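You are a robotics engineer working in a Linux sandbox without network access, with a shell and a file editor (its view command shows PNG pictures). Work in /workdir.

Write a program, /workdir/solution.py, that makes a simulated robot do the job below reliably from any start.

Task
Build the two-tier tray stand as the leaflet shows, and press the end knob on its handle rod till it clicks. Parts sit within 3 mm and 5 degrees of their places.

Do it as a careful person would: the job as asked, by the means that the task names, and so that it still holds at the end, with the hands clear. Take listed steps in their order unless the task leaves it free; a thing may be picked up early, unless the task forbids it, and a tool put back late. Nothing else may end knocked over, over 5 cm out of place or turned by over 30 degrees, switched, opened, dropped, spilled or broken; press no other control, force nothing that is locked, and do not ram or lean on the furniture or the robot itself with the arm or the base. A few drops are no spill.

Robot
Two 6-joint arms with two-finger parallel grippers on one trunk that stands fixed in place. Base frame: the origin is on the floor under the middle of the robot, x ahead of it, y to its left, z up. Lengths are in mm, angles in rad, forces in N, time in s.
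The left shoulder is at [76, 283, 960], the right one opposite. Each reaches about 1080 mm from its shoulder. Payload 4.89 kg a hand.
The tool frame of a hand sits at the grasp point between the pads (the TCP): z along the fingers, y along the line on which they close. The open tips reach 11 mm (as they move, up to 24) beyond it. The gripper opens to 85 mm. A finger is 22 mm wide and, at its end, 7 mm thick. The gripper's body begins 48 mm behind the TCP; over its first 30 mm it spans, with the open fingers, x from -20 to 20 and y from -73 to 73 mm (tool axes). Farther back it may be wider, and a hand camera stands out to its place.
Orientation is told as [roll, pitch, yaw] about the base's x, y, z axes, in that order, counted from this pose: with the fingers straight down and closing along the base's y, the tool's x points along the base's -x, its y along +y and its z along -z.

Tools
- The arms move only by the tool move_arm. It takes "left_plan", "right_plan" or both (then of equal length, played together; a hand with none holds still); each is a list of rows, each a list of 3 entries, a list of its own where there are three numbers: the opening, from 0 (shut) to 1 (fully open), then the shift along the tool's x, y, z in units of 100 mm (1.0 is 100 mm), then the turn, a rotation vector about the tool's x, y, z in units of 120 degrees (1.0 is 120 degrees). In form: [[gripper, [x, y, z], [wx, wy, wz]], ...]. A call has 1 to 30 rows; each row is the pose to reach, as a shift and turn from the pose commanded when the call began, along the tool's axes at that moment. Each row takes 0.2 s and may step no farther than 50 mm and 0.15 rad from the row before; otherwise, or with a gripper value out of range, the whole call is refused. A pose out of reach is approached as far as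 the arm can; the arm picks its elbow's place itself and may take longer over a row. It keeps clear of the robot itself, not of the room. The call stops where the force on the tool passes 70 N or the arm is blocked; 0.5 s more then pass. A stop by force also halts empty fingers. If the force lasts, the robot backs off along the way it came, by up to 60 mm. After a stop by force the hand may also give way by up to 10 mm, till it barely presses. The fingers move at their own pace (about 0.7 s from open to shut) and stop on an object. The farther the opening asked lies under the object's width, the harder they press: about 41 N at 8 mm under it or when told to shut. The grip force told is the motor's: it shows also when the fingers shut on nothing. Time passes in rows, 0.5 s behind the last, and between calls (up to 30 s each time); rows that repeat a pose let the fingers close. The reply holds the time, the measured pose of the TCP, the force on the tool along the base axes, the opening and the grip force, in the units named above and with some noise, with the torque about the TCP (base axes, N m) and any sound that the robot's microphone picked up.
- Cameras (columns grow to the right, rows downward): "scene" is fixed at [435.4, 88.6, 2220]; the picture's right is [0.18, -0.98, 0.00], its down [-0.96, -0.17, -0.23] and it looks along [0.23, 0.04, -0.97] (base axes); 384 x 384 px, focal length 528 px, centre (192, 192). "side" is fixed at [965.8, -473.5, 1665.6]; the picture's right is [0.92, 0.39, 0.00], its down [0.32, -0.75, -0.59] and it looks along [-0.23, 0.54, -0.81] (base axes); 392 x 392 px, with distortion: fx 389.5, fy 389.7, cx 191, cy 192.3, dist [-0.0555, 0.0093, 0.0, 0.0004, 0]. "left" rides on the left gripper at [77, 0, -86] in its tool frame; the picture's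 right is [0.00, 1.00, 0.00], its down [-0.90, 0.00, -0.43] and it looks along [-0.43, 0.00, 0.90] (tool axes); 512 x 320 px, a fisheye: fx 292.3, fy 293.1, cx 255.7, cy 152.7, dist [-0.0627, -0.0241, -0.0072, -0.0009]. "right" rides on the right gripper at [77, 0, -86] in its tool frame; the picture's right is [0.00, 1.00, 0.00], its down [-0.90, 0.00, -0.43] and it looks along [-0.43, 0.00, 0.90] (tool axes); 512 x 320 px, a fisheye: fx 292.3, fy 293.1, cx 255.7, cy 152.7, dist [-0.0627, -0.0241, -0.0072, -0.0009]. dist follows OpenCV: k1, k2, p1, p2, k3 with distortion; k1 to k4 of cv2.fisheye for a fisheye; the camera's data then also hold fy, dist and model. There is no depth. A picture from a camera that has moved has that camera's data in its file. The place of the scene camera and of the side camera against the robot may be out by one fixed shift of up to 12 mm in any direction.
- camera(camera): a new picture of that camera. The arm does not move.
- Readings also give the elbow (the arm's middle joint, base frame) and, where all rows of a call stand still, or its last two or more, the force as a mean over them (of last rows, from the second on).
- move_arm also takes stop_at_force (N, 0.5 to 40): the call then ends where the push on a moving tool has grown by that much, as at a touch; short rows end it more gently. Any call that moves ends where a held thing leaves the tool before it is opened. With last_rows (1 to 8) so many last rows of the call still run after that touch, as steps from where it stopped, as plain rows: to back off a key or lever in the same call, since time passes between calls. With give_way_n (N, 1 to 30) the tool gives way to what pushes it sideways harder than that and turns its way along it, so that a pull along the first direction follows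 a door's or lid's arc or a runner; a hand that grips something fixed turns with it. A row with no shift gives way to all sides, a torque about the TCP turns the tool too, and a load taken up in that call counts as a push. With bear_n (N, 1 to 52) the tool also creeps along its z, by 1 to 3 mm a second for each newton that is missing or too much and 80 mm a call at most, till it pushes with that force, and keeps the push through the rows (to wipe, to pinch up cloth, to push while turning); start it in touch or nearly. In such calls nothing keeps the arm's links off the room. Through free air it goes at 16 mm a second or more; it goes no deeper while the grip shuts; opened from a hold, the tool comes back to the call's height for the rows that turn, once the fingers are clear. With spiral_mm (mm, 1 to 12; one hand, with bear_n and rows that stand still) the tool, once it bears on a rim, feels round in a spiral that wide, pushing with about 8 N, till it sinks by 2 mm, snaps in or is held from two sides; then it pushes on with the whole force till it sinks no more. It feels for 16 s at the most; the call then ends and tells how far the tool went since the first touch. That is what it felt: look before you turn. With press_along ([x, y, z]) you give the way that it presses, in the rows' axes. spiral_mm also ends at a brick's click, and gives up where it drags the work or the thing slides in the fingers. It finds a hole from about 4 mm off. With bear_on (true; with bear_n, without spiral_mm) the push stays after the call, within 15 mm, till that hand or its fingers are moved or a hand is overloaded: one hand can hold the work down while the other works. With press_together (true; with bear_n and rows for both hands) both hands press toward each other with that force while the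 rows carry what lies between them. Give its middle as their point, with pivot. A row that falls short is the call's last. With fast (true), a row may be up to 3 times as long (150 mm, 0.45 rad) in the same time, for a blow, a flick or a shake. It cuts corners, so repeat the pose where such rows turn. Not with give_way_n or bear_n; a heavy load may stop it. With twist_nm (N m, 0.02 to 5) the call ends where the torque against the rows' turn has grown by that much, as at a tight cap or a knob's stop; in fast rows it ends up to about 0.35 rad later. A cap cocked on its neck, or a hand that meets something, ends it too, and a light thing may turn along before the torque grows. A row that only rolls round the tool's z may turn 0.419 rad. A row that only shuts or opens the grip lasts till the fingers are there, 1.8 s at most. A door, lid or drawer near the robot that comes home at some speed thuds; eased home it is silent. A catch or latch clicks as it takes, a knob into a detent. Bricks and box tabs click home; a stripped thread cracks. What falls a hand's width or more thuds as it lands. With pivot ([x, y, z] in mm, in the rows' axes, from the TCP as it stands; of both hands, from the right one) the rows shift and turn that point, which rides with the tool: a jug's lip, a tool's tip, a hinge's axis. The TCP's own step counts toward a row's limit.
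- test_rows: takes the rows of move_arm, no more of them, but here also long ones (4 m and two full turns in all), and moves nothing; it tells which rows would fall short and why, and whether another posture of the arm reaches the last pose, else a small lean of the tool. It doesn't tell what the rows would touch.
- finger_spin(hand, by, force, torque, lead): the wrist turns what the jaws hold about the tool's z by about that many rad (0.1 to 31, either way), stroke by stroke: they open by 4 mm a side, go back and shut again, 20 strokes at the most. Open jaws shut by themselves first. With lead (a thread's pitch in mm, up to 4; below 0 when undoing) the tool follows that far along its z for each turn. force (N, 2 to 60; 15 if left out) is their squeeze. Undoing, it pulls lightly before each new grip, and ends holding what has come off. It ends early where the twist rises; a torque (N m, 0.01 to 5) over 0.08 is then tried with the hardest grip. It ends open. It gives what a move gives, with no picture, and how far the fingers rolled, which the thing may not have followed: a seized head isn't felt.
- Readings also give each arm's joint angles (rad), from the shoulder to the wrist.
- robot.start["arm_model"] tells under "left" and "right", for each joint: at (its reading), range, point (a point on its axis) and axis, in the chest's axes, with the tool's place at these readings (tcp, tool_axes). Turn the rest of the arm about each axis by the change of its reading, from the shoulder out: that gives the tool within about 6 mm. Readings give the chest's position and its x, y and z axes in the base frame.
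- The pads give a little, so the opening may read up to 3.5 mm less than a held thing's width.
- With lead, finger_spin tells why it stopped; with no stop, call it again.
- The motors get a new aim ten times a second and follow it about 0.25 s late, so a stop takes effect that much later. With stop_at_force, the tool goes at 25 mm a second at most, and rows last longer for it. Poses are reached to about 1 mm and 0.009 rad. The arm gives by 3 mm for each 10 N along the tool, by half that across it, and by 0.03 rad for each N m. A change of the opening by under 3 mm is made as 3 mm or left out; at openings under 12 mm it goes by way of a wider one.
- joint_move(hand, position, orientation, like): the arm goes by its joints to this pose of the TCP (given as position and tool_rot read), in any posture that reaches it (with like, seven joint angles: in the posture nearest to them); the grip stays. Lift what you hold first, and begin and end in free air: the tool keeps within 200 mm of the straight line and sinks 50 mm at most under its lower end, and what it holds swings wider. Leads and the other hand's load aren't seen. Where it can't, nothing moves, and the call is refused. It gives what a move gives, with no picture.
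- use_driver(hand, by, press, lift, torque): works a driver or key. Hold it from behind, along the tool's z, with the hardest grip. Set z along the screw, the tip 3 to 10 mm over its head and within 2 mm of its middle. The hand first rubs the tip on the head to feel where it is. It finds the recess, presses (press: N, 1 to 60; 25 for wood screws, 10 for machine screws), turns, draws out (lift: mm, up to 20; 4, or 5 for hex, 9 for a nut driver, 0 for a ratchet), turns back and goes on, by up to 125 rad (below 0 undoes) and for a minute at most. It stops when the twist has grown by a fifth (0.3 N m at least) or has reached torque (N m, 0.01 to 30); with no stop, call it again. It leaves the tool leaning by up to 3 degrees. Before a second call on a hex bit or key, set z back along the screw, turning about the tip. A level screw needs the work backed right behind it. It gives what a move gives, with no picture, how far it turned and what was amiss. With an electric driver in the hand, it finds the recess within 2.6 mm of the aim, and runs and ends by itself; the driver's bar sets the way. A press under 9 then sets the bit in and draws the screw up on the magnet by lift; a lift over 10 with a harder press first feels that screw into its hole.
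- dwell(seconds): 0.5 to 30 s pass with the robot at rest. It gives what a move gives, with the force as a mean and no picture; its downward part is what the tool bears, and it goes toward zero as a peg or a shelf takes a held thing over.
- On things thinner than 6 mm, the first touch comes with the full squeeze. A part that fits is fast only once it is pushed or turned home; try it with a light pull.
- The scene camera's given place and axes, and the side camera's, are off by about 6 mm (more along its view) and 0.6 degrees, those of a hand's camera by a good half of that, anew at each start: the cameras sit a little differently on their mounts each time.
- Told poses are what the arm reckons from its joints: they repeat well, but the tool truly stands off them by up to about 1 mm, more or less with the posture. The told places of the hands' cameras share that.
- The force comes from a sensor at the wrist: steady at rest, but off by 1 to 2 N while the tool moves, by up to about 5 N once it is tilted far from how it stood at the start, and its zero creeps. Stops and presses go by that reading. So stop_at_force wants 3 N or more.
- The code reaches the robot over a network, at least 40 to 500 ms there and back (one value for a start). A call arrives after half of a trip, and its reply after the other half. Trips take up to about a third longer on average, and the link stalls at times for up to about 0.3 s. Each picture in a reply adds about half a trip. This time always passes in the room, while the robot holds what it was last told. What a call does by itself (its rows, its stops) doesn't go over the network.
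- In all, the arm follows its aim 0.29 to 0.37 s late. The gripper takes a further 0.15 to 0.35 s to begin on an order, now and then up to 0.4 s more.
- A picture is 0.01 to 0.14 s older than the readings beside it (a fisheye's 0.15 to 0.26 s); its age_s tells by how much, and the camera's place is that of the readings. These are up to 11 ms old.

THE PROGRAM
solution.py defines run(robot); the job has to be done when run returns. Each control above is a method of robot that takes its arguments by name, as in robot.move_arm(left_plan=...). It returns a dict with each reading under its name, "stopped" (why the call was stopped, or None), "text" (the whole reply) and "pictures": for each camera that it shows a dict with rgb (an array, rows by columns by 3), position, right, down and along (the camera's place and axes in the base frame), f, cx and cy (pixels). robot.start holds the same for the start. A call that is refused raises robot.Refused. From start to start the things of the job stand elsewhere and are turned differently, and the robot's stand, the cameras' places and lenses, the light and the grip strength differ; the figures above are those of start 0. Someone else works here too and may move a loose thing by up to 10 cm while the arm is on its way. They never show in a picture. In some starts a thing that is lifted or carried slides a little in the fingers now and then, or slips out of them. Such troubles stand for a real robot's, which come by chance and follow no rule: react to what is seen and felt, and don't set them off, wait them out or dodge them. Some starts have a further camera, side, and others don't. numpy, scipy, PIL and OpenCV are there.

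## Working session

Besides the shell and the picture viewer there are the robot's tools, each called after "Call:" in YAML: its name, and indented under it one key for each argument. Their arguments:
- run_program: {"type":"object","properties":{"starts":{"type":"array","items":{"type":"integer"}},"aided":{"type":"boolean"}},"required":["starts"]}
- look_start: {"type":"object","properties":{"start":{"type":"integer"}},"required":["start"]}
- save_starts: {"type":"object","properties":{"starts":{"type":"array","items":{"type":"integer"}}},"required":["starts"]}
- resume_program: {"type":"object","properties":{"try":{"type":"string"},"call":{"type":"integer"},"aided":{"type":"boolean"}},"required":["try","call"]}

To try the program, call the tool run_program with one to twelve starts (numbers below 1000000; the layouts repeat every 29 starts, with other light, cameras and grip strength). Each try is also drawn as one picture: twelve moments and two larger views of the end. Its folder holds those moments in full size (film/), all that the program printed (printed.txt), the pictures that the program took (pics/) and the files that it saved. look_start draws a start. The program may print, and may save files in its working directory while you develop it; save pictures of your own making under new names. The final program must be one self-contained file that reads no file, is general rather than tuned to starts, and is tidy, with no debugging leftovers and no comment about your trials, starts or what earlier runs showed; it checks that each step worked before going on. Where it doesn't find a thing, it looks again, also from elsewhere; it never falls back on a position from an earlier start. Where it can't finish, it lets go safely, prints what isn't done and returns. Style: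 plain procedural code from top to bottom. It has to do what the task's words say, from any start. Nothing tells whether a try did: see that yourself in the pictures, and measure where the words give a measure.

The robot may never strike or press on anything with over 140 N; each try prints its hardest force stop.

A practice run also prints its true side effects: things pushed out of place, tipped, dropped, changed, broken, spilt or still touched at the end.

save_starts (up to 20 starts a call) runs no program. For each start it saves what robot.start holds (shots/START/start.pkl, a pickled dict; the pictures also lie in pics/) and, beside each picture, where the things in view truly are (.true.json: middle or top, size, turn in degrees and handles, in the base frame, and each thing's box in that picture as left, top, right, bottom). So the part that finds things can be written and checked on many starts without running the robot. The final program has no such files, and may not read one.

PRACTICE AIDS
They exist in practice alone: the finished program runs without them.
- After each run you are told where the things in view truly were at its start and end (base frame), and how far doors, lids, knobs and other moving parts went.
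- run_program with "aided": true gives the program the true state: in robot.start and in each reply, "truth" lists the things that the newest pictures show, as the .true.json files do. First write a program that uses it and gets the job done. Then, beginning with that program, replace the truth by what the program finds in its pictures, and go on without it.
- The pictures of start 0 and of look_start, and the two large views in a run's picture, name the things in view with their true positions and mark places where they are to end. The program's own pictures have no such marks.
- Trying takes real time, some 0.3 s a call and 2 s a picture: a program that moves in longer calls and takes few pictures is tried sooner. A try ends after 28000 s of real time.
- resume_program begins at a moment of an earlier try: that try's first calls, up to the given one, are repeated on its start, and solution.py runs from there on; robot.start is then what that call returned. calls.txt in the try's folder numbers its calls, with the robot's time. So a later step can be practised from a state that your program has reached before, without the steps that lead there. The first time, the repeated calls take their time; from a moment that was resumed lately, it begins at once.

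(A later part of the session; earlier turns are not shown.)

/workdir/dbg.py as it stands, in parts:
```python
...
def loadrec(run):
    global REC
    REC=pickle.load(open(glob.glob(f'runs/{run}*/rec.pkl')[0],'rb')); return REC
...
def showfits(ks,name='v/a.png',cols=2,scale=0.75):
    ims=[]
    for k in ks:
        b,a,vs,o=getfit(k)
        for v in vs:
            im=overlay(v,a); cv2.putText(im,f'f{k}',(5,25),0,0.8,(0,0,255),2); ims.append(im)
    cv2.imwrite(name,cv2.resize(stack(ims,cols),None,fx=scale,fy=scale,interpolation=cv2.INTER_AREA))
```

```bash
cd /workdir; cat $(ls -d runs/* | tail -1)/log.txt | cut -c1-220
```

```text
6/f0   candidate wide [851.5, 128.5, 757.13] 0.64 0.91 722.31
6/f1   candidate wide [801.38, 489.26, 757.34] 0.63 0.56 697.70
6/f2   candidate wide [833.26, 521.53, 757.68] 0.43 0.31 696.69
6/f3   candidate wide [835.66, 190.78, 759.43] 0.42 0.23 714.20
8/f4 calib left 0.97 [852.06, 128.57, 739.1] [-0.01, 0.0, 2.73]
10/f5 calib left 0.93 [852.31, 128.26, 738.29] [-0.0, 0.0, 2.73]
12/f6 calib left 0.95 [850.73, 129.02, 738.46] [0.0, 0.0, 2.73]
14/f7 calib left 0.98 [851.08, 128.85, 739.06] [-0.0, 0.0, 2.73]
14/f7 mount left [0.12, -0.19, 0.34] [-0.0011, 0.0016, 0.0022] 0.96 [851.86, 129.0, 738.66] [-0.0, -0.0, 2.73]
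19/f8   candidate wide [849.94, 129.26, 755.11] 0.62 0.95 530.66
19/f9   candidate wide [809.12, 466.52, 758.57] 0.53 0.26 161.78
19/f10   candidate wide [749.15, -235.43, 749.17] 0.44 0.16 586.13
19/f11   candidate wide [869.61, 175.55, 755.43] 0.42 0.40 477.42
22/f12 calib right 0.95 [852.27, 131.99, 738.41] [-0.0, -0.01, 2.73]
24/f13 calib right 0.98 [852.0, 132.5, 738.72] [-0.01, 0.0, 2.73]
26/f14 calib right 0.93 [852.7, 129.59, 738.17] [-0.0, 0.01, 2.73]
28/f15 calib right 0.97 [850.75, 129.95, 737.15] [0.0, 0.01, 2.73]
28/f15 mount right [-0.7, 0.36, -3.38] [0.0006, 0.0059, 0.0027] 0.96 [850.16, 130.64, 740.87] [0.0, -0.0, 2.73]
29/f15 === stage wide t 54.60
29/f15 site [840.0, 100.0, 740.87] 0.00 0.00 now 17.03
33/f16   again wide [852.0, 129.23, 756.82] 0.97 306.70
35/f17   again wide [851.74, 129.34, 756.13] 0.98 245.75
35/f18   again wide [852.1, 129.66, 756.36] 0.98 555.71
39/f18 gripped wide 8.80 [-0.1, 1.1, 0.1] [-0.76, -0.09, -0.11]
39/f18 carry wide 39.54
41/f18   push left 4 went [0.0, 0.2, -3.0] [0.6, 0.8, -0.9] None
46/f19   again wide [840.97, 99.63, 757.12] 0.97 512.69
46/f19 === stage fetch left t 80.80
47/f20   candidate upright [744.49, -266.81, 759.47] 0.70 0.84 397.84
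47/f21   candidate upright [794.96, -191.51, 760.12] 0.69 0.80 454.88
47/f22   candidate upright [737.84, -153.46, 761.68] 0.50 0.54 419.83
47/f23   candidate upright [687.7, -228.64, 760.53] 0.45 0.65 310.30
51/f24   again upright [743.68, -265.51, 762.4] 0.91 215.25
53/f25   again upright [743.89, -265.65, 762.53] 0.93 166.57
53/f26   again upright [743.73, -265.52, 762.6] 0.93 381.91
57/f26 gripped upright 45.80 [-0.7, -0.4, 0.0] [0.18, -0.51, -0.4]
61/f27   in hand right upright change [-2.52, 0.36, 1.13] [-0.0013, -0.0054, -0.0017] 0.84 91.03
67/f28   in hand right upright change [1.43, -2.05, 0.54] [0.0026, -0.0021, -0.0092] 0.94 126.20
70/f28 handover 10.10 [2.7, -2.7, -2.3] [0.4, 3.9, -2.1]
74/f29   in hand left upright change [0.57, 0.4, 2.69] [0.0097, -0.0024, 0.0072] 0.88 85.20
75/f29 === stage insert left t 124.00
79/f30   measured wide:(0.98 379) ((0.86 223.41))
79/f30   in hand left upright change [-0.59, -0.63, -4.39] [-0.0145, 0.0123, -0.0164] 0.86 223.41
79/f30   line up [3.43, 0.44, -9.51] [0.0054, -0.0118, -0.0206]
80/f30   settled [0.27, 0.1, -0.26] [0.0039, -0.0029, 0.001]
83/f31   measured wide:(0.95 365) ((0.89 224.56))
83/f31   in hand left upright change [-0.01, 0.2, 0.01] [-0.0032, 0.0002, -0.0031] 0.89 224.56
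83/f31   line up [-0.16, -0.05, 0.26] [0.0055, -0.0011, -0.0023]
84/f31   settled [-0.16, -0.05, 0.26] [0.0055, -0.0011, -0.0023]
85/f31   push left 17 went [-0.1, 0.1, -16.3] [1.1, -2.0, -2.1] None
86/f31   push left 26.20 went [0.0, 0.0, -23.8] [0.4, -1.9, 1.6] None
91/f32   measured wide:(0.97 181) left upright:(0.84 181) ()
91/f32 upright seated [0.74, 1.48, 0.18] [0.5, 2.34, 221.18] [-0.0039, -0.0011, 0.0014]
91/f32 === stage fetch right t 146.70
92/f33   candidate upright [744.49, -266.81, 759.47] 0.70 0.84 397.84
92/f34   candidate upright [794.95, -191.51, 760.12] 0.69 0.80 454.88
92/f35   candidate upright [737.84, -153.45, 761.68] 0.50 0.54 419.83
92/f36   candidate upright [687.7, -228.64, 760.53] 0.45 0.65 310.30
97/f37   again upright [794.87, -190.12, 762.87] 0.92 215.43
99/f38   again upright [794.88, -189.97, 762.77] 0.92 168.12
99/f39   again upright [794.8, -189.95, 762.9] 0.92 382.10
103/f39 gripped upright 45.80 [0.6, -0.4, -0.3] [-0.04, 0.19, -0.05]
107/f40   in hand right upright change [-2.42, 0.96, 1.95] [-0.0091, -0.0029, 0.0016] 0.78 93.03
113/f41   in hand right upright change [0.95, -1.05, 0.54] [-0.0146, -0.0091, -0.0166] 0.90 128.17
116/f41 handover 10.10 [-0.1, -2.5, -1.2] [3.4, 3.9, -2.3]
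120/f42   in hand left upright change [-0.02, -0.02, -1.43] [-0.0023, 0.0134, -0.0025] 0.88 83.20
121/f42 === stage insert right t 192.50
125/f43   measured wide:(0.92 483) left upright:(0.82 34) ((0.79 224.86))
125/f43   in hand left upright change [-0.63, 0.37, 0.9] [-0.0062, 0.0055, -0.0059] 0.79 224.86
125/f43   line up [-0.65, -0.85, -6.36] [-0.0007, -0.0057, -0.0153]
129/f43   settled [0.1, 0.49, -0.52] [-0.0013, 0.0013, -0.0021]
132/f44   measured wide:(0.92 472) left upright:(0.72 22) ((0.87 224.07))
132/f44   in hand left upright change [0.26, 0.05, 0.04] [-0.0023, 0.0006, -0.0031] 0.87 224.07
132/f44   line up [0.43, 0.96, -0.45] [-0.0015, 0.0015, -0.005]
133/f44   settled [-0.17, -0.24, -0.05] [-0.0015, 0.0015, -0.005]
134/f44   push left 17 went [-0.3, 0.3, -15.5] [1.8, -3.1, 0.5] None
135/f44   push left 27.00 went [0.0, 0.0, -24.4] [2.2, -2.1, 6.3] None
140/f45   measured wide:(0.87 294) left upright:(0.89 84) right upright:(0.71 181) ()
140/f45 upright seated [0.55, 0.3, 0.35] [0.04, 0.12, 221.35] [0.0008, -0.0023, -0.0027]
140/f45 === stage fetch narrow t 216.50
142/f46   candidate narrow [818.42, 473.8, 757.44] 0.65 0.96 844.88
142/f47   candidate narrow [850.91, 506.97, 757.97] 0.44 0.55 793.67
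142/f48   candidate narrow [829.03, 113.23, 752.07] 0.41 0.16 649.58
146/f49   again narrow [819.18, 473.22, 757.21] 0.97 301.11
148/f50   again narrow [819.24, 473.16, 757.11] 0.89 225.71
148/f51   again narrow [819.07, 473.05, 757.19] 0.95 526.64
152/f51 gripped narrow 8.80 [0.3, 1.5, 1.2] [-0.22, 0.75, -0.63]
153/f51 === stage insert narrow t 248.00
154/f52   in hand left narrow change [0.0, 0.23, 1.22] [0.0075, 0.0014, 0.0029] 0.79 135.46
160/f53   measured wide:(0.89 176) left upright:(0.88 248) right upright:(0.84 269) ((0.84 582.50))
160/f53   in hand left narrow change [-2.75, 0.52, -1.26] [-0.0012, 0.0022, -0.0008] 0.84 582.50
160/f53   line up [2.06, -2.63, -9.08] [0.0057, 0.0013, -0.0052]
164/f53   settled [-0.56, 0.35, 0.08] [-0.0033, -0.0037, -0.0053]
169/f54   measured wide:(0.92 175) left upright:(0.89 241) right upright:(0.84 269) ((0.85 715.26))
169/f54   in hand left narrow change [0.12, 0.02, 0.17] [-0.0014, 0.0015, -0.0007] 0.85 715.26
169/f54   line up [-0.58, 0.39, -0.3] [-0.0017, -0.005, -0.0065]
172/f54   settled [-0.29, -0.45, 0.02] [-0.0027, -0.0, 0.0026]
173/f54   push left 16 went [-0.3, 0.3, -15.9] [-0.2, 0.7, -1.4] None
174/f54   push left 93.60 went [0.3, -0.5, -91.5] [-0.9, 1.7, 4.0] None
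179/f55   measured wide:(0.86 112) left upright:(0.85 73) right upright:(0.77 118) narrow:(0.79 399) ()
179/f55 narrow seated [3.25, 0.83, 124.88] [0.0067, -0.0138, 0.0068]
179/f55 === stage fetch rod t 288.60
181/f56   candidate rod [679.12, 156.58, 759.37] 0.55 0.89 444.31
181/f57   candidate rod [678.94, 226.05, 760.7] 0.46 0.62 428.09
181/f58   candidate rod [679.13, 87.27, 758.82] 0.45 0.66 465.42
185/f59   again rod [681.0, 155.44, 757.56] 0.92 159.27
187/f60   again rod [680.99, 155.55, 759.4] 0.91 115.02
187/f61   again rod [681.08, 155.49, 758.3] 0.93 274.62
191/f61 gripped rod 25.50 [0.4, 0.8, 0.7] [0.076, -0.0711, -0.0809]
193/f61 === stage insert rod t 317.70
195/f62   measured wide:(0.00 0) left upright:(0.63 80) right upright:(0.00 0) narrow:(0.63 258) ((0.84 176.62))
195/f63   measured wide:(0.00 0) left upright:(0.64 81) right upright:(0.00 0) narrow:(0.61 256) ((0.90 171.18))
195/f63 Traceback (most recent call last):
  File "solution.py", line 1294, in run
    try: _run(_Link(robot))
         ~~~~^^^^^^^^^^^^^^
  File "solution.py", line 1252, in run
    set_rod()
    ~~~~~~~^^
  File "solution.py", line 1224, in set_rod
    measure(watch(first[:1]), ["left upright"], "left")
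    ~~~~~~~^^^^^^^^^^^^^^^^^^^^^^^^^^^^^^^^^^^^^^^^^^^^
  File "solution.py", line 1033, in measure
    raise Trouble("the parts are not where they should be")
<run_path>.Trouble: the parts are not where they should be

195/f63 done 322.40 real 241.85 cpu 26.92
```

```bash
cd /workdir; python3 - <<'EOF'
exec(open('dbg.py').read())
loadrec('007')
showfits([31,54,63],cols=2,scale=0.8)
EOF
```

```text
(no output)
```

View /workdir/v/a.png

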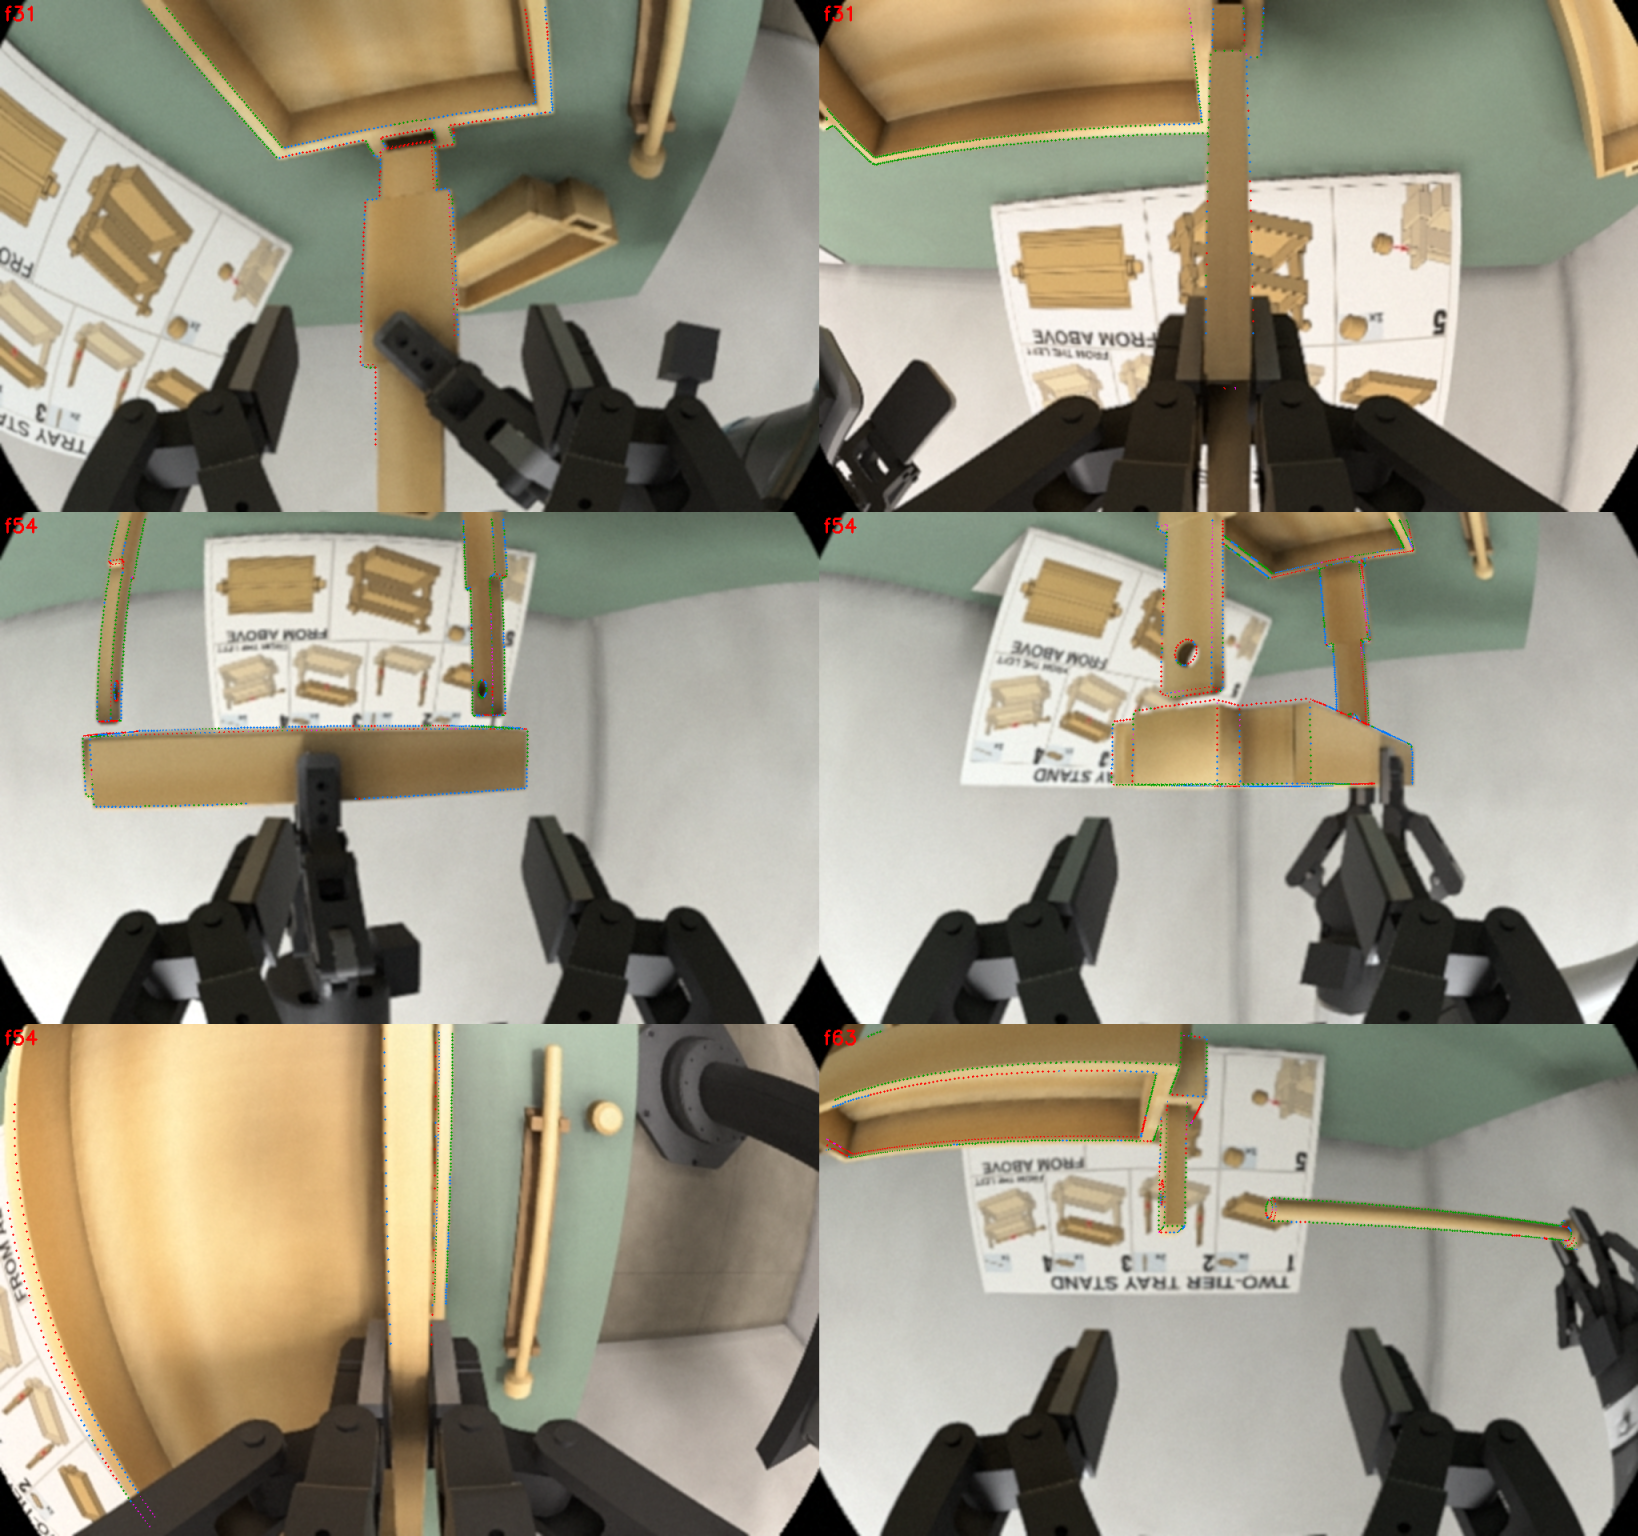

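```bash
cd /workdir && ls && cat src/p1_base.py && cat src/p2_vision.py
```

```text
build.py
dbg.py
lib0.py
pics
runs
shots
solution.py
src
start0
t_bench.py
t_detect.py
t_map.py
tools.py
v
"""Build the two-tier tray stand and press the end knob on its handle rod.

Lengths are in mm, angles in rad, poses are 4 x 4 matrices in the base frame.
The stand's frame lies under the middle of the wide tray: x across it, y along it, z up.
"""
import cv2
import numpy as np
from scipy.ndimage import gaussian_filter1d, maximum_filter1d
from scipy.spatial import cKDTree
from scipy.spatial.transform import Rotation

# ---------------------------------------------------------------- the kit

TRAY_HEIGHT, TRAY_WALL, TRAY_FLOOR, TRAY_END = 36.0, 9.0, 6.0, 125.0
TRAY_SIDE = {"wide": 85.0, "narrow": 60.0}
SLOT = 130.5                                   # from a tray's middle to the middle of a slot
FOOT, SHOULDER, HOLE, TOP = 32.0, 121.0, 202.0, 221.0   # along an upright, from its lower end
SHAFT, ROD = 286.0, 309.0                      # along the rod, from its tip
KNOB = 23.0
X, Y, Z = np.eye(3)
RANDOM = np.random.default_rng(0)


# ---------------------------------------------------------------- poses

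def pose(place=(0, 0, 0), axes=np.eye(3)):
    T = np.eye(4)
    T[:3, :3], T[:3, 3] = axes, place
    return T


def shift(x=0.0, y=0.0, z=0.0):
    return pose((x, y, z))


def turn(vector):
    return pose(axes=Rotation.from_rotvec(np.asarray(vector, float)).as_matrix())


def turn_of(T):
    return Rotation.from_matrix(T[:3, :3]).as_rotvec()


def inverse(T):
    return pose(-T[:3, :3].T @ T[:3, 3], T[:3, :3].T)


def at(T, points=(0, 0, 0)):
    return np.asarray(points, float) @ T[:3, :3].T + T[:3, 3]


def unit(v):
    v = np.asarray(v, float)
    return v / (np.linalg.norm(v, axis=-1, keepdims=True) + 1e-12)


def heading(v):
    return np.arctan2(v[1], v[0])


def wrap(angle, period=2 * np.pi):
    return (angle + period / 2) % period - period / 2


def swing(a, b):
    """The shortest turn that takes direction a to direction b."""
    axis = np.cross(a, b)
    return turn(unit(axis) * np.arctan2(np.linalg.norm(axis), np.dot(a, b)))


def moved(T, step, pivot):
    """T shifted by step[:3] and turned by step[3:] about a pivot, all in base axes."""
    return pose(pivot + step[:3]) @ turn(step[3:]) @ pose(-pivot) @ T


# ---------------------------------------------------------------- models of the parts

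def line_points(a, b, normal_a, normal_b):
    """Points on an edge: place, tangent and the normals of the two faces that meet there."""
    a, b = np.array(a, float), np.array(b, float)
    count = max(2, int(np.linalg.norm(b - a) / 2.5))
    places = a + np.linspace(1.5, np.linalg.norm(b - a) - 1.5, count)[:, None] * unit(b - a)
    return np.hstack([places, np.tile(np.r_[unit(b - a), normal_a, normal_b], (count, 1))])


def prism_edges(outline, low, high, facing=(-1, 1), hollow=False):
    """Edges of an anticlockwise outline drawn out along z."""
    corners = np.array([(x, y, 0) for x, y in outline], float)
    normals = np.cross(unit(np.roll(corners, -1, 0) - corners), Z) * (-1 if hollow else 1)
    edges = []
    for a, b, n, before in zip(corners, np.roll(corners, -1, 0), normals, np.roll(normals, 1, 0)):
        edges.append(line_points(a + low * Z, b + low * Z, n, facing[0] * Z))
        edges.append(line_points(a + high * Z, b + high * Z, n, facing[1] * Z))
        edges.append(line_points(a + low * Z, a + high * Z, n, before))
    return edges


def ring_points(centre, radius, normal_a, normal_b):
    """Points on a circle about z; the normals are given as (outward, along z)."""
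    angles = np.arange(24) * np.pi / 12
    out = np.c_[np.cos(angles), np.sin(angles), 0 * angles]
    normals = [unit(n[0] * out + n[1] * Z) for n in (normal_a, normal_b)]
    return np.hstack([centre + radius * out, np.cross(Z, out)] + normals)


def rectangle(x, y, middle=0.0):
    return [(x, middle - y), (x, middle + y), (-x, middle + y), (-x, middle - y)]


def tray_model(side):
    half = [(side, -TRAY_END), (side, TRAY_END), (25, TRAY_END), (25, 143.5), (-25, 143.5), (-25, TRAY_END)]
    edges = prism_edges(half + [(-x, -y) for x, y in half], 0, TRAY_HEIGHT)
    inner, end = side - TRAY_WALL, TRAY_END - TRAY_WALL
    edges += prism_edges(rectangle(inner, end), TRAY_FLOOR, TRAY_HEIGHT, (1, 1), hollow=True)[1::3]
    boxes = [((-side, -TRAY_END, 0), (side, TRAY_END, TRAY_FLOOR))]
    for s in (-1, 1):
        rims = prism_edges(rectangle(15.5, 5.5, s * SLOT), 0, TRAY_HEIGHT, hollow=True)
        edges += rims[0::3] + rims[1::3]
        boxes += [((s * inner, -TRAY_END, 0), (s * side, TRAY_END, TRAY_HEIGHT)),
                  ((-side, s * end, 0), (side, s * TRAY_END, TRAY_HEIGHT)),
                  ((-25, s * TRAY_END, 0), (25, s * 143.5, TRAY_HEIGHT))]
    return dict(edges=edges, boxes=boxes, barrels=[], middle=np.array([0, 0, TRAY_HEIGHT / 2]))


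def upright_model():
    half = [(15, 0), (15, FOOT), (23, FOOT), (23, SHOULDER), (15, SHOULDER), (15, TOP)]
    edges = prism_edges(half + [(-x, y) for x, y in half[::-1]], -5, 5)
    edges += [ring_points(np.array([0, HOLE, 5 * s]), 6.4, (-1, 0), (0, s)) for s in (-1, 1)]
    stood_up = np.kron(np.eye(4), turn(X * np.pi / 2)[:3, :3].T)
    return dict(edges=[e @ stood_up for e in edges], barrels=[], middle=np.array([0, 0, TOP / 2]),
                boxes=[((-15, -5, 0), (15, 5, TOP)), ((-23, -5, FOOT), (23, 5, SHOULDER))])


def turned_model(profile):
    """A part turned about z, from its profile of (height, radius)."""
    steps = np.diff(np.array(profile, float), axis=0)
    normals = [(0, -1)] + [(dz, -dr) for dz, dr in steps] + [(0, 1)]
    edges = [ring_points(z * Z, r, normals[i], normals[i + 1]) for i, (z, r) in enumerate(profile)]
    barrels = [(a[0], b[0], a[1]) for a, b in zip(profile, profile[1:]) if a[1] == b[1]]
    return dict(edges=edges, barrels=barrels, middle=profile[-1][0] / 2 * Z,
                boxes=[((-r, -r, low), (r, r, high)) for low, high, r in barrels])


MODELS = {
    "wide": tray_model(TRAY_SIDE["wide"]),
    "narrow": tray_model(TRAY_SIDE["narrow"]),
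    "upright": upright_model(),
    "rod": turned_model([(0, 4.8), (1.5, 6), (SHAFT, 6), (SHAFT, 10.5), (SHAFT + 3, 13), (ROD - 4, 13), (ROD, 9.5)]),
    "knob": turned_model([(0, 10.5), (3, 13), (KNOB - 4, 13), (KNOB, 9.5)]),
}


def finger_reach(opening):
    """How far the finger tips reach beyond the TCP."""
    return np.sqrt(57.0 ** 2 - (opening / 2 - 5) ** 2) - 33.0


def hand_boxes(opening):
    """The gripper and its wrist in the tool frame."""
    half, tip = opening / 2, finger_reach(opening)
    boxes = [((-20, -half - 31, -78), (20, half + 31, -48)), ((-39, -45, -170), (39, 45, -70)),
             ((-50, -50, -290), (50, 50, -170))]
    for s in (-1, 1):
        boxes += [((-11, s * half, tip - 38), (11, s * (half + 8), tip)),
                  ((-14, s * half, tip - 52), (14, s * (half + 17), tip - 22)),
                  ((-20, s * half, -60), (20, s * (half + 31), tip - 42))]
    return boxes


# ---------------------------------------------------------------- pictures

def project(view, points):
    """Pixels of base-frame points; those that the camera cannot see land far outside the picture."""
    lens = view["lens"]
    x, y, z = np.moveaxis(at(inverse(view["T"]), points), -1, 0)
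    k = lens.get("dist", np.zeros(5))
    off_axis = np.hypot(x, y) + 1e-9
    angle = np.arctan2(off_axis, z)
    if lens.get("model") == "fisheye":
        a2, limit = angle ** 2, 1.02
        scale = angle * (1 + a2 * (k[0] + a2 * (k[1] + a2 * (k[2] + a2 * k[3])))) / off_axis
    else:
        r2, limit = np.tan(angle) ** 2, 0.8
        scale = (1 + r2 * (k[0] + r2 * k[1])) / np.maximum(z, 1e-6)
    pixels = np.stack([lens["f"] * x * scale + lens["cx"], lens.get("fy", lens["f"]) * y * scale + lens["cy"]], -1)
    return np.where((angle < limit)[..., None], pixels, -1000.0)


def in_picture(view, pixels, margin=4):
    rows, columns = view["rgb"].shape[:2]
    return np.all((pixels > margin) & (pixels < np.array([columns, rows]) - 1 - margin), -1)


def read_pixels(image, pixels):
    return cv2.remap(image, pixels.astype(np.float32), None, cv2.INTER_LINEAR, borderMode=cv2.BORDER_REPLICATE)


def make_view(picture, mount, hands, tint=None):
    """A picture with its camera, the hands that hide things in it, and its maps of wood and table."""
    rgb = picture["rgb"].astype(np.float32)
    smooth = cv2.GaussianBlur(rgb, (0, 0), 0.7)
    red, green, blue = np.moveaxis(np.log(smooth + 6), -1, 0)
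    lit = smooth[..., 1] > 50
    if tint is None:
        greenish = lit & (blue < green) & (smooth[..., 1] < 240)
        table = greenish & (red - green < np.percentile((red - green)[greenish], 30))
        tint = np.float32([np.median((red - green)[table]), np.median((red - blue)[table])])
    redder, warmer = red - green - tint[0], red - blue - tint[1]
    glare = np.clip((smooth[..., 0] - 235) / 15, 0, 1)
    wood = np.clip((warmer - 0.2 + 0.14 * glare) / (0.14 - 0.08 * glare), 0, 1)
    table = np.clip((0.12 - redder) / 0.06, 0, 1) * lit * (1 - glare)
    warm = np.clip((warmer - 0.03 + 0.05 * glare) / 0.07, 0, 1) * (1 - table)
    around = cv2.blur(table * green, (121, 121)) + 0.01 * np.median(green[table > 0.5])
    pale = wood * np.clip((green - around / (cv2.blur(table, (121, 121)) + 0.01) + 0.1) / 0.2, 0, 1)
    axes = np.column_stack([picture[name] for name in ("right", "down", "along")])
    told = pose(picture["position"], Rotation.from_matrix(axes).as_matrix())
    return dict(rgb=rgb, wood=wood, warm=warm, pale=pale, table=table, tint=tint, T=told @ mount, hands=hands,
                lens={k: v for k, v in picture.items() if k != "rgb"})


def crosses_boxes(T, boxes, points, eye, margin):
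    """Which sight lines from the points to the eye pass through boxes given in the frame T."""
    back = inverse(T)
    start = at(back, points)
    way = at(back, eye) - start + 1e-9
    hit = np.zeros(len(points), bool)
    for corners in boxes:
        a = (np.min(corners, 0) - margin - start) / way
        b = (np.max(corners, 0) + margin - start) / way
        hit |= np.maximum(np.minimum(a, b).max(1), 0) < np.minimum(np.maximum(a, b).min(1), 1)
    return hit


def crosses_barrels(T, barrels, points, eye):
    back = inverse(T)
    start = at(back, points)
    way = at(back, eye) - start + 1e-9
    hit = np.zeros(len(points), bool)
    for low, high, radius in barrels:
        a, b = (low + 0.1 - start[:, 2]) / way[:, 2], (high - 0.1 - start[:, 2]) / way[:, 2]
        first, last = np.maximum(np.minimum(a, b), 0), np.minimum(np.maximum(a, b), 1)
        nearest = np.clip(-(start[:, :2] * way[:, :2]).sum(1) / (way[:, :2] ** 2).sum(1), first, last)
        hit |= (first < last) & (np.linalg.norm(start[:, :2] + nearest[:, None] * way[:, :2], axis=1) < radius - 0.15)
    return hit


def hidden(view, points, parts):
    eye = at(view["T"])
    hit = np.zeros(len(points), bool)
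    for T, opening in view["hands"]:
        hit |= crosses_boxes(T, hand_boxes(opening), points, eye, 2.5)
    for part in parts:
        model = MODELS[part["kind"]]
        if model["barrels"]:
            hit |= crosses_barrels(part["T"], model["barrels"], points, eye)
        else:
            hit |= crosses_boxes(part["T"], model["boxes"], points, eye, -0.05)
    return hit


# ---------------------------------------------------------------- fitting models to edges

def make_part(kind, T, spread, twist, pivot=None):
    """A part believed to be at T, within spread (mm) and twist (rad) about the pivot, along base axes."""
    return dict(kind=kind, T=T, guess=T, sigma=np.r_[np.ones(3) * spread, np.ones(3) * twist],
                pivot=MODELS[kind]["middle"] if pivot is None else at(inverse(T), pivot), score=0.0, seen=0)


def visible_edges(view, part, parts):
    """The part's edge points that show in the view, with their pixels and normals in the picture."""
    model, T = MODELS[part["kind"]], part["T"]
    eye = at(inverse(T), at(view["T"]))
    edges = list(model["edges"])
    for low, high, radius in model["barrels"]:
        aside = np.arccos(min(radius / (np.hypot(eye[0], eye[1]) + 1e-9), 1))
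        for s in (-1, 1):
            out = turn(Z * (heading(eye) + s * aside))[:3, 0]
            round_it = 0.5 * np.cross(Z, out)
            edges.append(line_points(low * Z + radius * out, high * Z + radius * out, out + round_it, out - round_it))
    line = np.concatenate([np.full(len(e), i) for i, e in enumerate(edges)])
    place, tangent, normal_a, normal_b = np.hsplit(np.vstack(edges), 4)
    facing_a, facing_b = ((n * (eye - place)).sum(1) > 0 for n in (normal_a, normal_b))
    points = at(T, place)
    pixels = project(view, points)
    keep = np.flatnonzero((facing_a | facing_b) & in_picture(view, pixels))
    keep = keep[~hidden(view, at(T, (place + 0.1 * (normal_a + normal_b))[keep]), parts)]
    points, pixels = points[keep], pixels[keep]
    slope = np.stack([(project(view, points + 0.01 * axis) - pixels) / 0.01 for axis in (X, Y, Z)], -1)
    along = np.einsum("nij,nj->ni", slope, tangent[keep] @ T[:3, :3].T)
    normal = unit(along)[:, ::-1] * (1, -1)
    outward = np.einsum("nij,nj->ni", slope, (normal_a + normal_b)[keep] @ T[:3, :3].T)
    normal *= np.where((normal * outward).sum(1) < 0, -1, 1)[:, None]
    return dict(points=points, pixels=pixels, normal=normal, gain=np.einsum("ni,nij->nj", normal, slope),
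                outline=(facing_a != facing_b)[keep], line=line[keep],
                weight=np.clip(np.linalg.norm(along, axis=1), 0.05, 1.0))


def edge_strength(view, edges, offsets):
    """How much each offset along each point's normal looks like an edge of wood."""
    normal = edges["normal"][:, None]
    across = edges["pixels"][:, None] + offsets[:, None] * normal
    sideways = normal[..., ::-1] * (1, -1)
    colour = sum(read_pixels(view["rgb"], across + s * sideways) for s in (-1.2, 0, 1.2)) / 3
    step = offsets[1] - offsets[0]
    change = np.linalg.norm(gaussian_filter1d(colour, 0.7 / step, axis=1, order=1, mode="nearest"), axis=2) / step
    wood = read_pixels(view["warm"], across - 2 * normal)
    wood = np.where(edges["outline"][:, None], wood, np.minimum(wood, read_pixels(view["warm"], across + 2 * normal)))
    level = gaussian_filter1d(colour.mean(2), 2 / step, axis=1, mode="nearest") + 40
    return change, (0.1 + 0.9 * wood) * change / (change + 0.07 * level)


def lever(edges, pivot):
    """Pixels that each edge point moves for a shift and a turn about the pivot."""
    return np.hstack([edges["gain"], np.cross(edges["points"] - pivot, edges["gain"])])


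def search_pose(part, views, parts):
    """Move the part to the pose within its spread whose edges match the pictures best."""
    pivot = at(part["T"], part["pivot"])
    offsets = np.arange(-60.0, 61)
    levers, strengths = [], []
    for view in views:
        edges = visible_edges(view, part, parts)
        if len(edges["line"]):
            weight = edges["weight"] * np.where(edges["outline"], 1.0, 0.6) / np.bincount(edges["line"])[edges["line"]] ** 0.3
            levers.append(lever(edges, pivot))
            strengths.append(edge_strength(view, edges, offsets)[1] ** 2 * weight[:, None])
    if not levers:
        return
    some = RANDOM.permutation(sum(map(len, levers)))[:500]
    levers, strengths = np.vstack(levers)[some], np.vstack(strengths)[some]
    strengths[:, [0, -1]] = 0
    steps = RANDOM.normal(size=(2500, 6)) * part["sigma"]
    for blur in (3.0, 2.5, 2.0, 1.5, 1.0, 1.0, 0.7, 0.7):
        wide = gaussian_filter1d(maximum_filter1d(strengths, 2 * int(blur / 1.5) + 1, axis=1), blur, axis=1)
        index = np.clip(steps @ levers.T + 60.5, 0, 120).astype(int)
        score = wide[np.arange(len(levers)), index].sum(1) * (1 - 0.004 * ((steps / part["sigma"]) ** 2).sum(1))
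        best = steps[np.argsort(-score)[:40]]
        a, b, c = RANDOM.integers(40, size=(3, 900))
        steps = np.vstack([best, best[a] + 0.6 * (best[b] - best[c]) + RANDOM.normal(size=(900, 6)) * part["sigma"] * 0.02 * blur])
    part["T"] = moved(part["T"], best[0], pivot)


def match_edges(view, parts, reach, screens=()):
    """For each part its visible edge points, each with the offset to the edge found and a weight."""
    found = [visible_edges(view, part, [*parts, *screens]) for part in parts]
    pixels, normal = (np.vstack([e[name] for e in found]) for name in ("pixels", "normal"))
    line = np.concatenate([e["line"] + 1000 * i for i, e in enumerate(found)])
    a, b = cKDTree(pixels).query_pairs(5.5, output_type="ndarray").T
    near = (line[a] != line[b]) & (np.abs((normal[a] * normal[b]).sum(1)) > 0.85)
    near &= np.abs(((pixels[a] - pixels[b]) * normal[a]).sum(1)) < 3.5
    crowded = np.zeros(len(line), bool)
    crowded[a[near]] = crowded[b[near]] = True
    offsets = np.arange(-8, 8.1, 0.5)
    for edges, close in zip(found, np.split(crowded, np.cumsum([len(e["line"]) for e in found])[:-1])):
        edges["offset"] = edges["strength"] = np.zeros(len(close))
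        if len(close):
            change, strength = edge_strength(view, edges, offsets)
            peak = (change[:, 1:-1] >= change[:, :-2]) & (change[:, 1:-1] > change[:, 2:])
            merit = peak * strength[:, 1:-1] ** 2 * np.exp(-0.5 * (offsets[1:-1] / reach) ** 2)
            rows, i = np.arange(len(close)), merit.argmax(1) + 1
            left, middle, right = change[rows, i - 1], change[rows, i], change[rows, i + 1]
            edges["offset"] = offsets[i] + np.clip(0.25 * (right - left) / (2 * middle - left - right + 1e-6), -0.5, 0.5)
            edges["strength"] = strength[rows, i] * (merit.max(1) > 0)
        edges["trust"] = edges["weight"] * edges["strength"] ** 2 * np.where(close, 0.25 * edges["outline"], 1.0)
    return found


def refine(parts, views, slack=(0.5, 0.002), mount_slack=(1e-3, 1e-6), reaches=(3.0, 2.0, 1.5, 1.2), screens=()):
    """Fit the parts and the cameras to the edges together.

    Each camera may be off by slack (mm, rad), all alike by mount_slack; that common part is returned.
    """
    first_view = 6 * len(parts)
    size = first_view + 6 * len(views) + 6
    sigma = np.concatenate([p["sigma"] for p in parts] + [np.repeat(slack, 3)] * len(views) + [np.repeat(mount_slack, 3)])
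    state = np.zeros(size)
    for i, p in enumerate(parts):
        state[6 * i:6 * i + 6] = np.r_[at(p["T"], p["pivot"]) - at(p["guess"], p["pivot"]), turn_of(p["T"] @ inverse(p["guess"]))]
    for reach in reaches:
        blocks, errors, trusts, owners, marks = [], [], [], [], []
        for j, view in enumerate(views):
            own = first_view + 6 * j
            step = state[own:own + 6] + state[-6:]
            view = dict(view, T=view["T"] @ pose(step[:3]) @ turn(step[3:]))
            for i, edges in enumerate(match_edges(view, parts, reach, screens)):
                block = np.zeros((len(edges["line"]), size))
                block[:, 6 * i:6 * i + 6] = lever(edges, at(parts[i]["T"], parts[i]["pivot"]))
                block[:, own:own + 6] = block[:, -6:] = -lever(edges, at(view["T"])) @ np.kron(np.eye(2), view["T"][:3, :3])
                blocks.append(block)
                errors.append(edges["offset"])
                trusts.append(edges["trust"])
                owners.append(np.full(len(block), i))
                marks.append(np.c_[edges["weight"] * np.where(edges["outline"], 1.0, 0.3), edges["strength"]])
        A, error, trust, owner, mark = map(np.concatenate, (blocks, errors, trusts, owners, marks))
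        step = np.zeros(size)
        for scale in (reach, reach * 0.7, reach * 0.5, reach * 0.4):
            weight = 4 * trust / (1 + ((error - A @ step) / scale) ** 2) ** 2
            step = np.linalg.solve(A.T @ (A * weight[:, None]) + np.diag(sigma ** -2), A.T @ (weight * error) - state / sigma ** 2)
        state += step
        for i, p in enumerate(parts):
            p["T"] = moved(p["T"], step[6 * i:6 * i + 6], at(p["T"], p["pivot"]))
    agrees = (np.abs(error - A @ step) < 1.1) & (mark[:, 1] > 0.3)
    for i, p in enumerate(parts):
        p["seen"] = mark[owner == i, 0].sum()
        p["score"] = (mark[:, 0] * agrees)[owner == i].sum() / (p["seen"] + 5)
    return pose(state[-6:-3]) @ turn(state[-3:])


def fit(parts, views, **options):
    """Search for each part whose place is loosely known, then refine them all together."""
    for part in parts:
        others = [p for p in parts if p is not part]
        loose = max(part["sigma"][:3].max() / 1.2, part["sigma"][3:].max() / 0.02)
        if loose > 1:
            trials = [dict(part) for _ in range(4 if loose > 3 else 2)]
            for trial in trials[1:]:
                search_pose(trial, views, others + [trial])
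            for trial in trials:
                refine([trial], views, slack=(0.8, 0.003), reaches=(2.5, 1.5), screens=others)
            part["T"] = max(trials, key=lambda p: p["score"] * (p["seen"] + 5) ** 0.3)["T"]
    return refine(parts, views, **options)


# ---------------------------------------------------------------- finding parts on the table

CELL = 3.0
GRID = np.stack(np.meshgrid(np.arange(450, 1250, CELL), np.arange(-650, 850, CELL), indexing="ij"), -1)


def top_map(view, image, height, screens=()):
    """The image laid on the grid at a height, and which cells are in sight."""
    points = np.dstack([GRID, np.full(GRID.shape[:2], height)])
    pixels = project(view, points)
    known = in_picture(view, pixels, 1)
    known[known] = ~hidden(view, points[known], screens)
    return read_pixels(image, pixels) * known, known


def wood_map(views, kind, heights, screens):
    """Seen from above: 1 where the views show wood at these heights, -1 where one shows the table."""
    total, count = np.zeros((2,) + GRID.shape[:2], np.float32)
    for view in views:
        if kind in TRAY_SIDE:
            image = view["wood"] - view["table"]
        else:
            image = view["pale"] - np.maximum(view["table"], view["wood"] - view["pale"])
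        for height in heights:
            seen, known = top_map(view, image, height, screens)
            weight = known * np.where(seen < 0, 2, 1) / np.linalg.norm(GRID - at(view["T"])[:2], axis=-1).clip(250) ** 2
            total += seen * weight
            count += weight
    return total / (count + 1e-12)


def footprint(kind, T):
    """A template of the part at T seen from above: positive on it, negative in a band round it."""
    model = MODELS[kind]
    half = int(np.linalg.norm(model["middle"] * 2) / 2 / CELL) + 12 if kind not in TRAY_SIDE else 58
    inside = np.zeros((2 * half + 1, 2 * half + 1), np.uint8)
    for box in model["boxes"]:
        corners = np.stack(np.meshgrid(*np.transpose(box)), -1).reshape(-1, 3)
        cells = (at(T, corners) - at(T, model["middle"]))[:, 1::-1] / CELL + half
        cv2.fillConvexPoly(inside, cv2.convexHull(np.round(cells * 16).astype(np.int32)), 1, shift=4)
    inside = cv2.erode(inside, np.ones((2, 2), np.uint8))
    band = (cv2.distanceTransform(1 - inside, cv2.DIST_L2, 3) < 4.5) & (inside == 0)
    return (0.5 * inside / inside.sum() - 0.5 * band / band.sum()).astype(np.float32)


def candidates(views, kind, lying, count, screens):
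    """The best places for a part that rests like the pose lying, turned any way about the vertical."""
    model = MODELS[kind]
    middle = at(lying, model["middle"])
    seen = wood_map(views, kind, middle[2] + np.array((-18, 18) if kind in TRAY_SIDE else (0,)), screens)
    degrees = [0] if kind == "knob" else range(0, 180 if kind in TRAY_SIDE else 360, 4)
    poses = [turn(Z * np.radians(d)) @ pose(-middle) @ lying for d in degrees]
    scores = np.array([cv2.filter2D(seen, -1, footprint(kind, T), borderType=cv2.BORDER_CONSTANT) for T in poses])
    best, found = scores.max(0), []
    while len(found) < count and best.max() > 0.4:
        i, j = np.unravel_index(best.argmax(), best.shape)
        found.append((best[i, j], shift(*GRID[i, j], middle[2]) @ poses[scores[:, i, j].argmax()]))
        best[np.linalg.norm(GRID - GRID[i, j], axis=-1) < (30 if kind == "knob" else 70)] = 0
    return found
```

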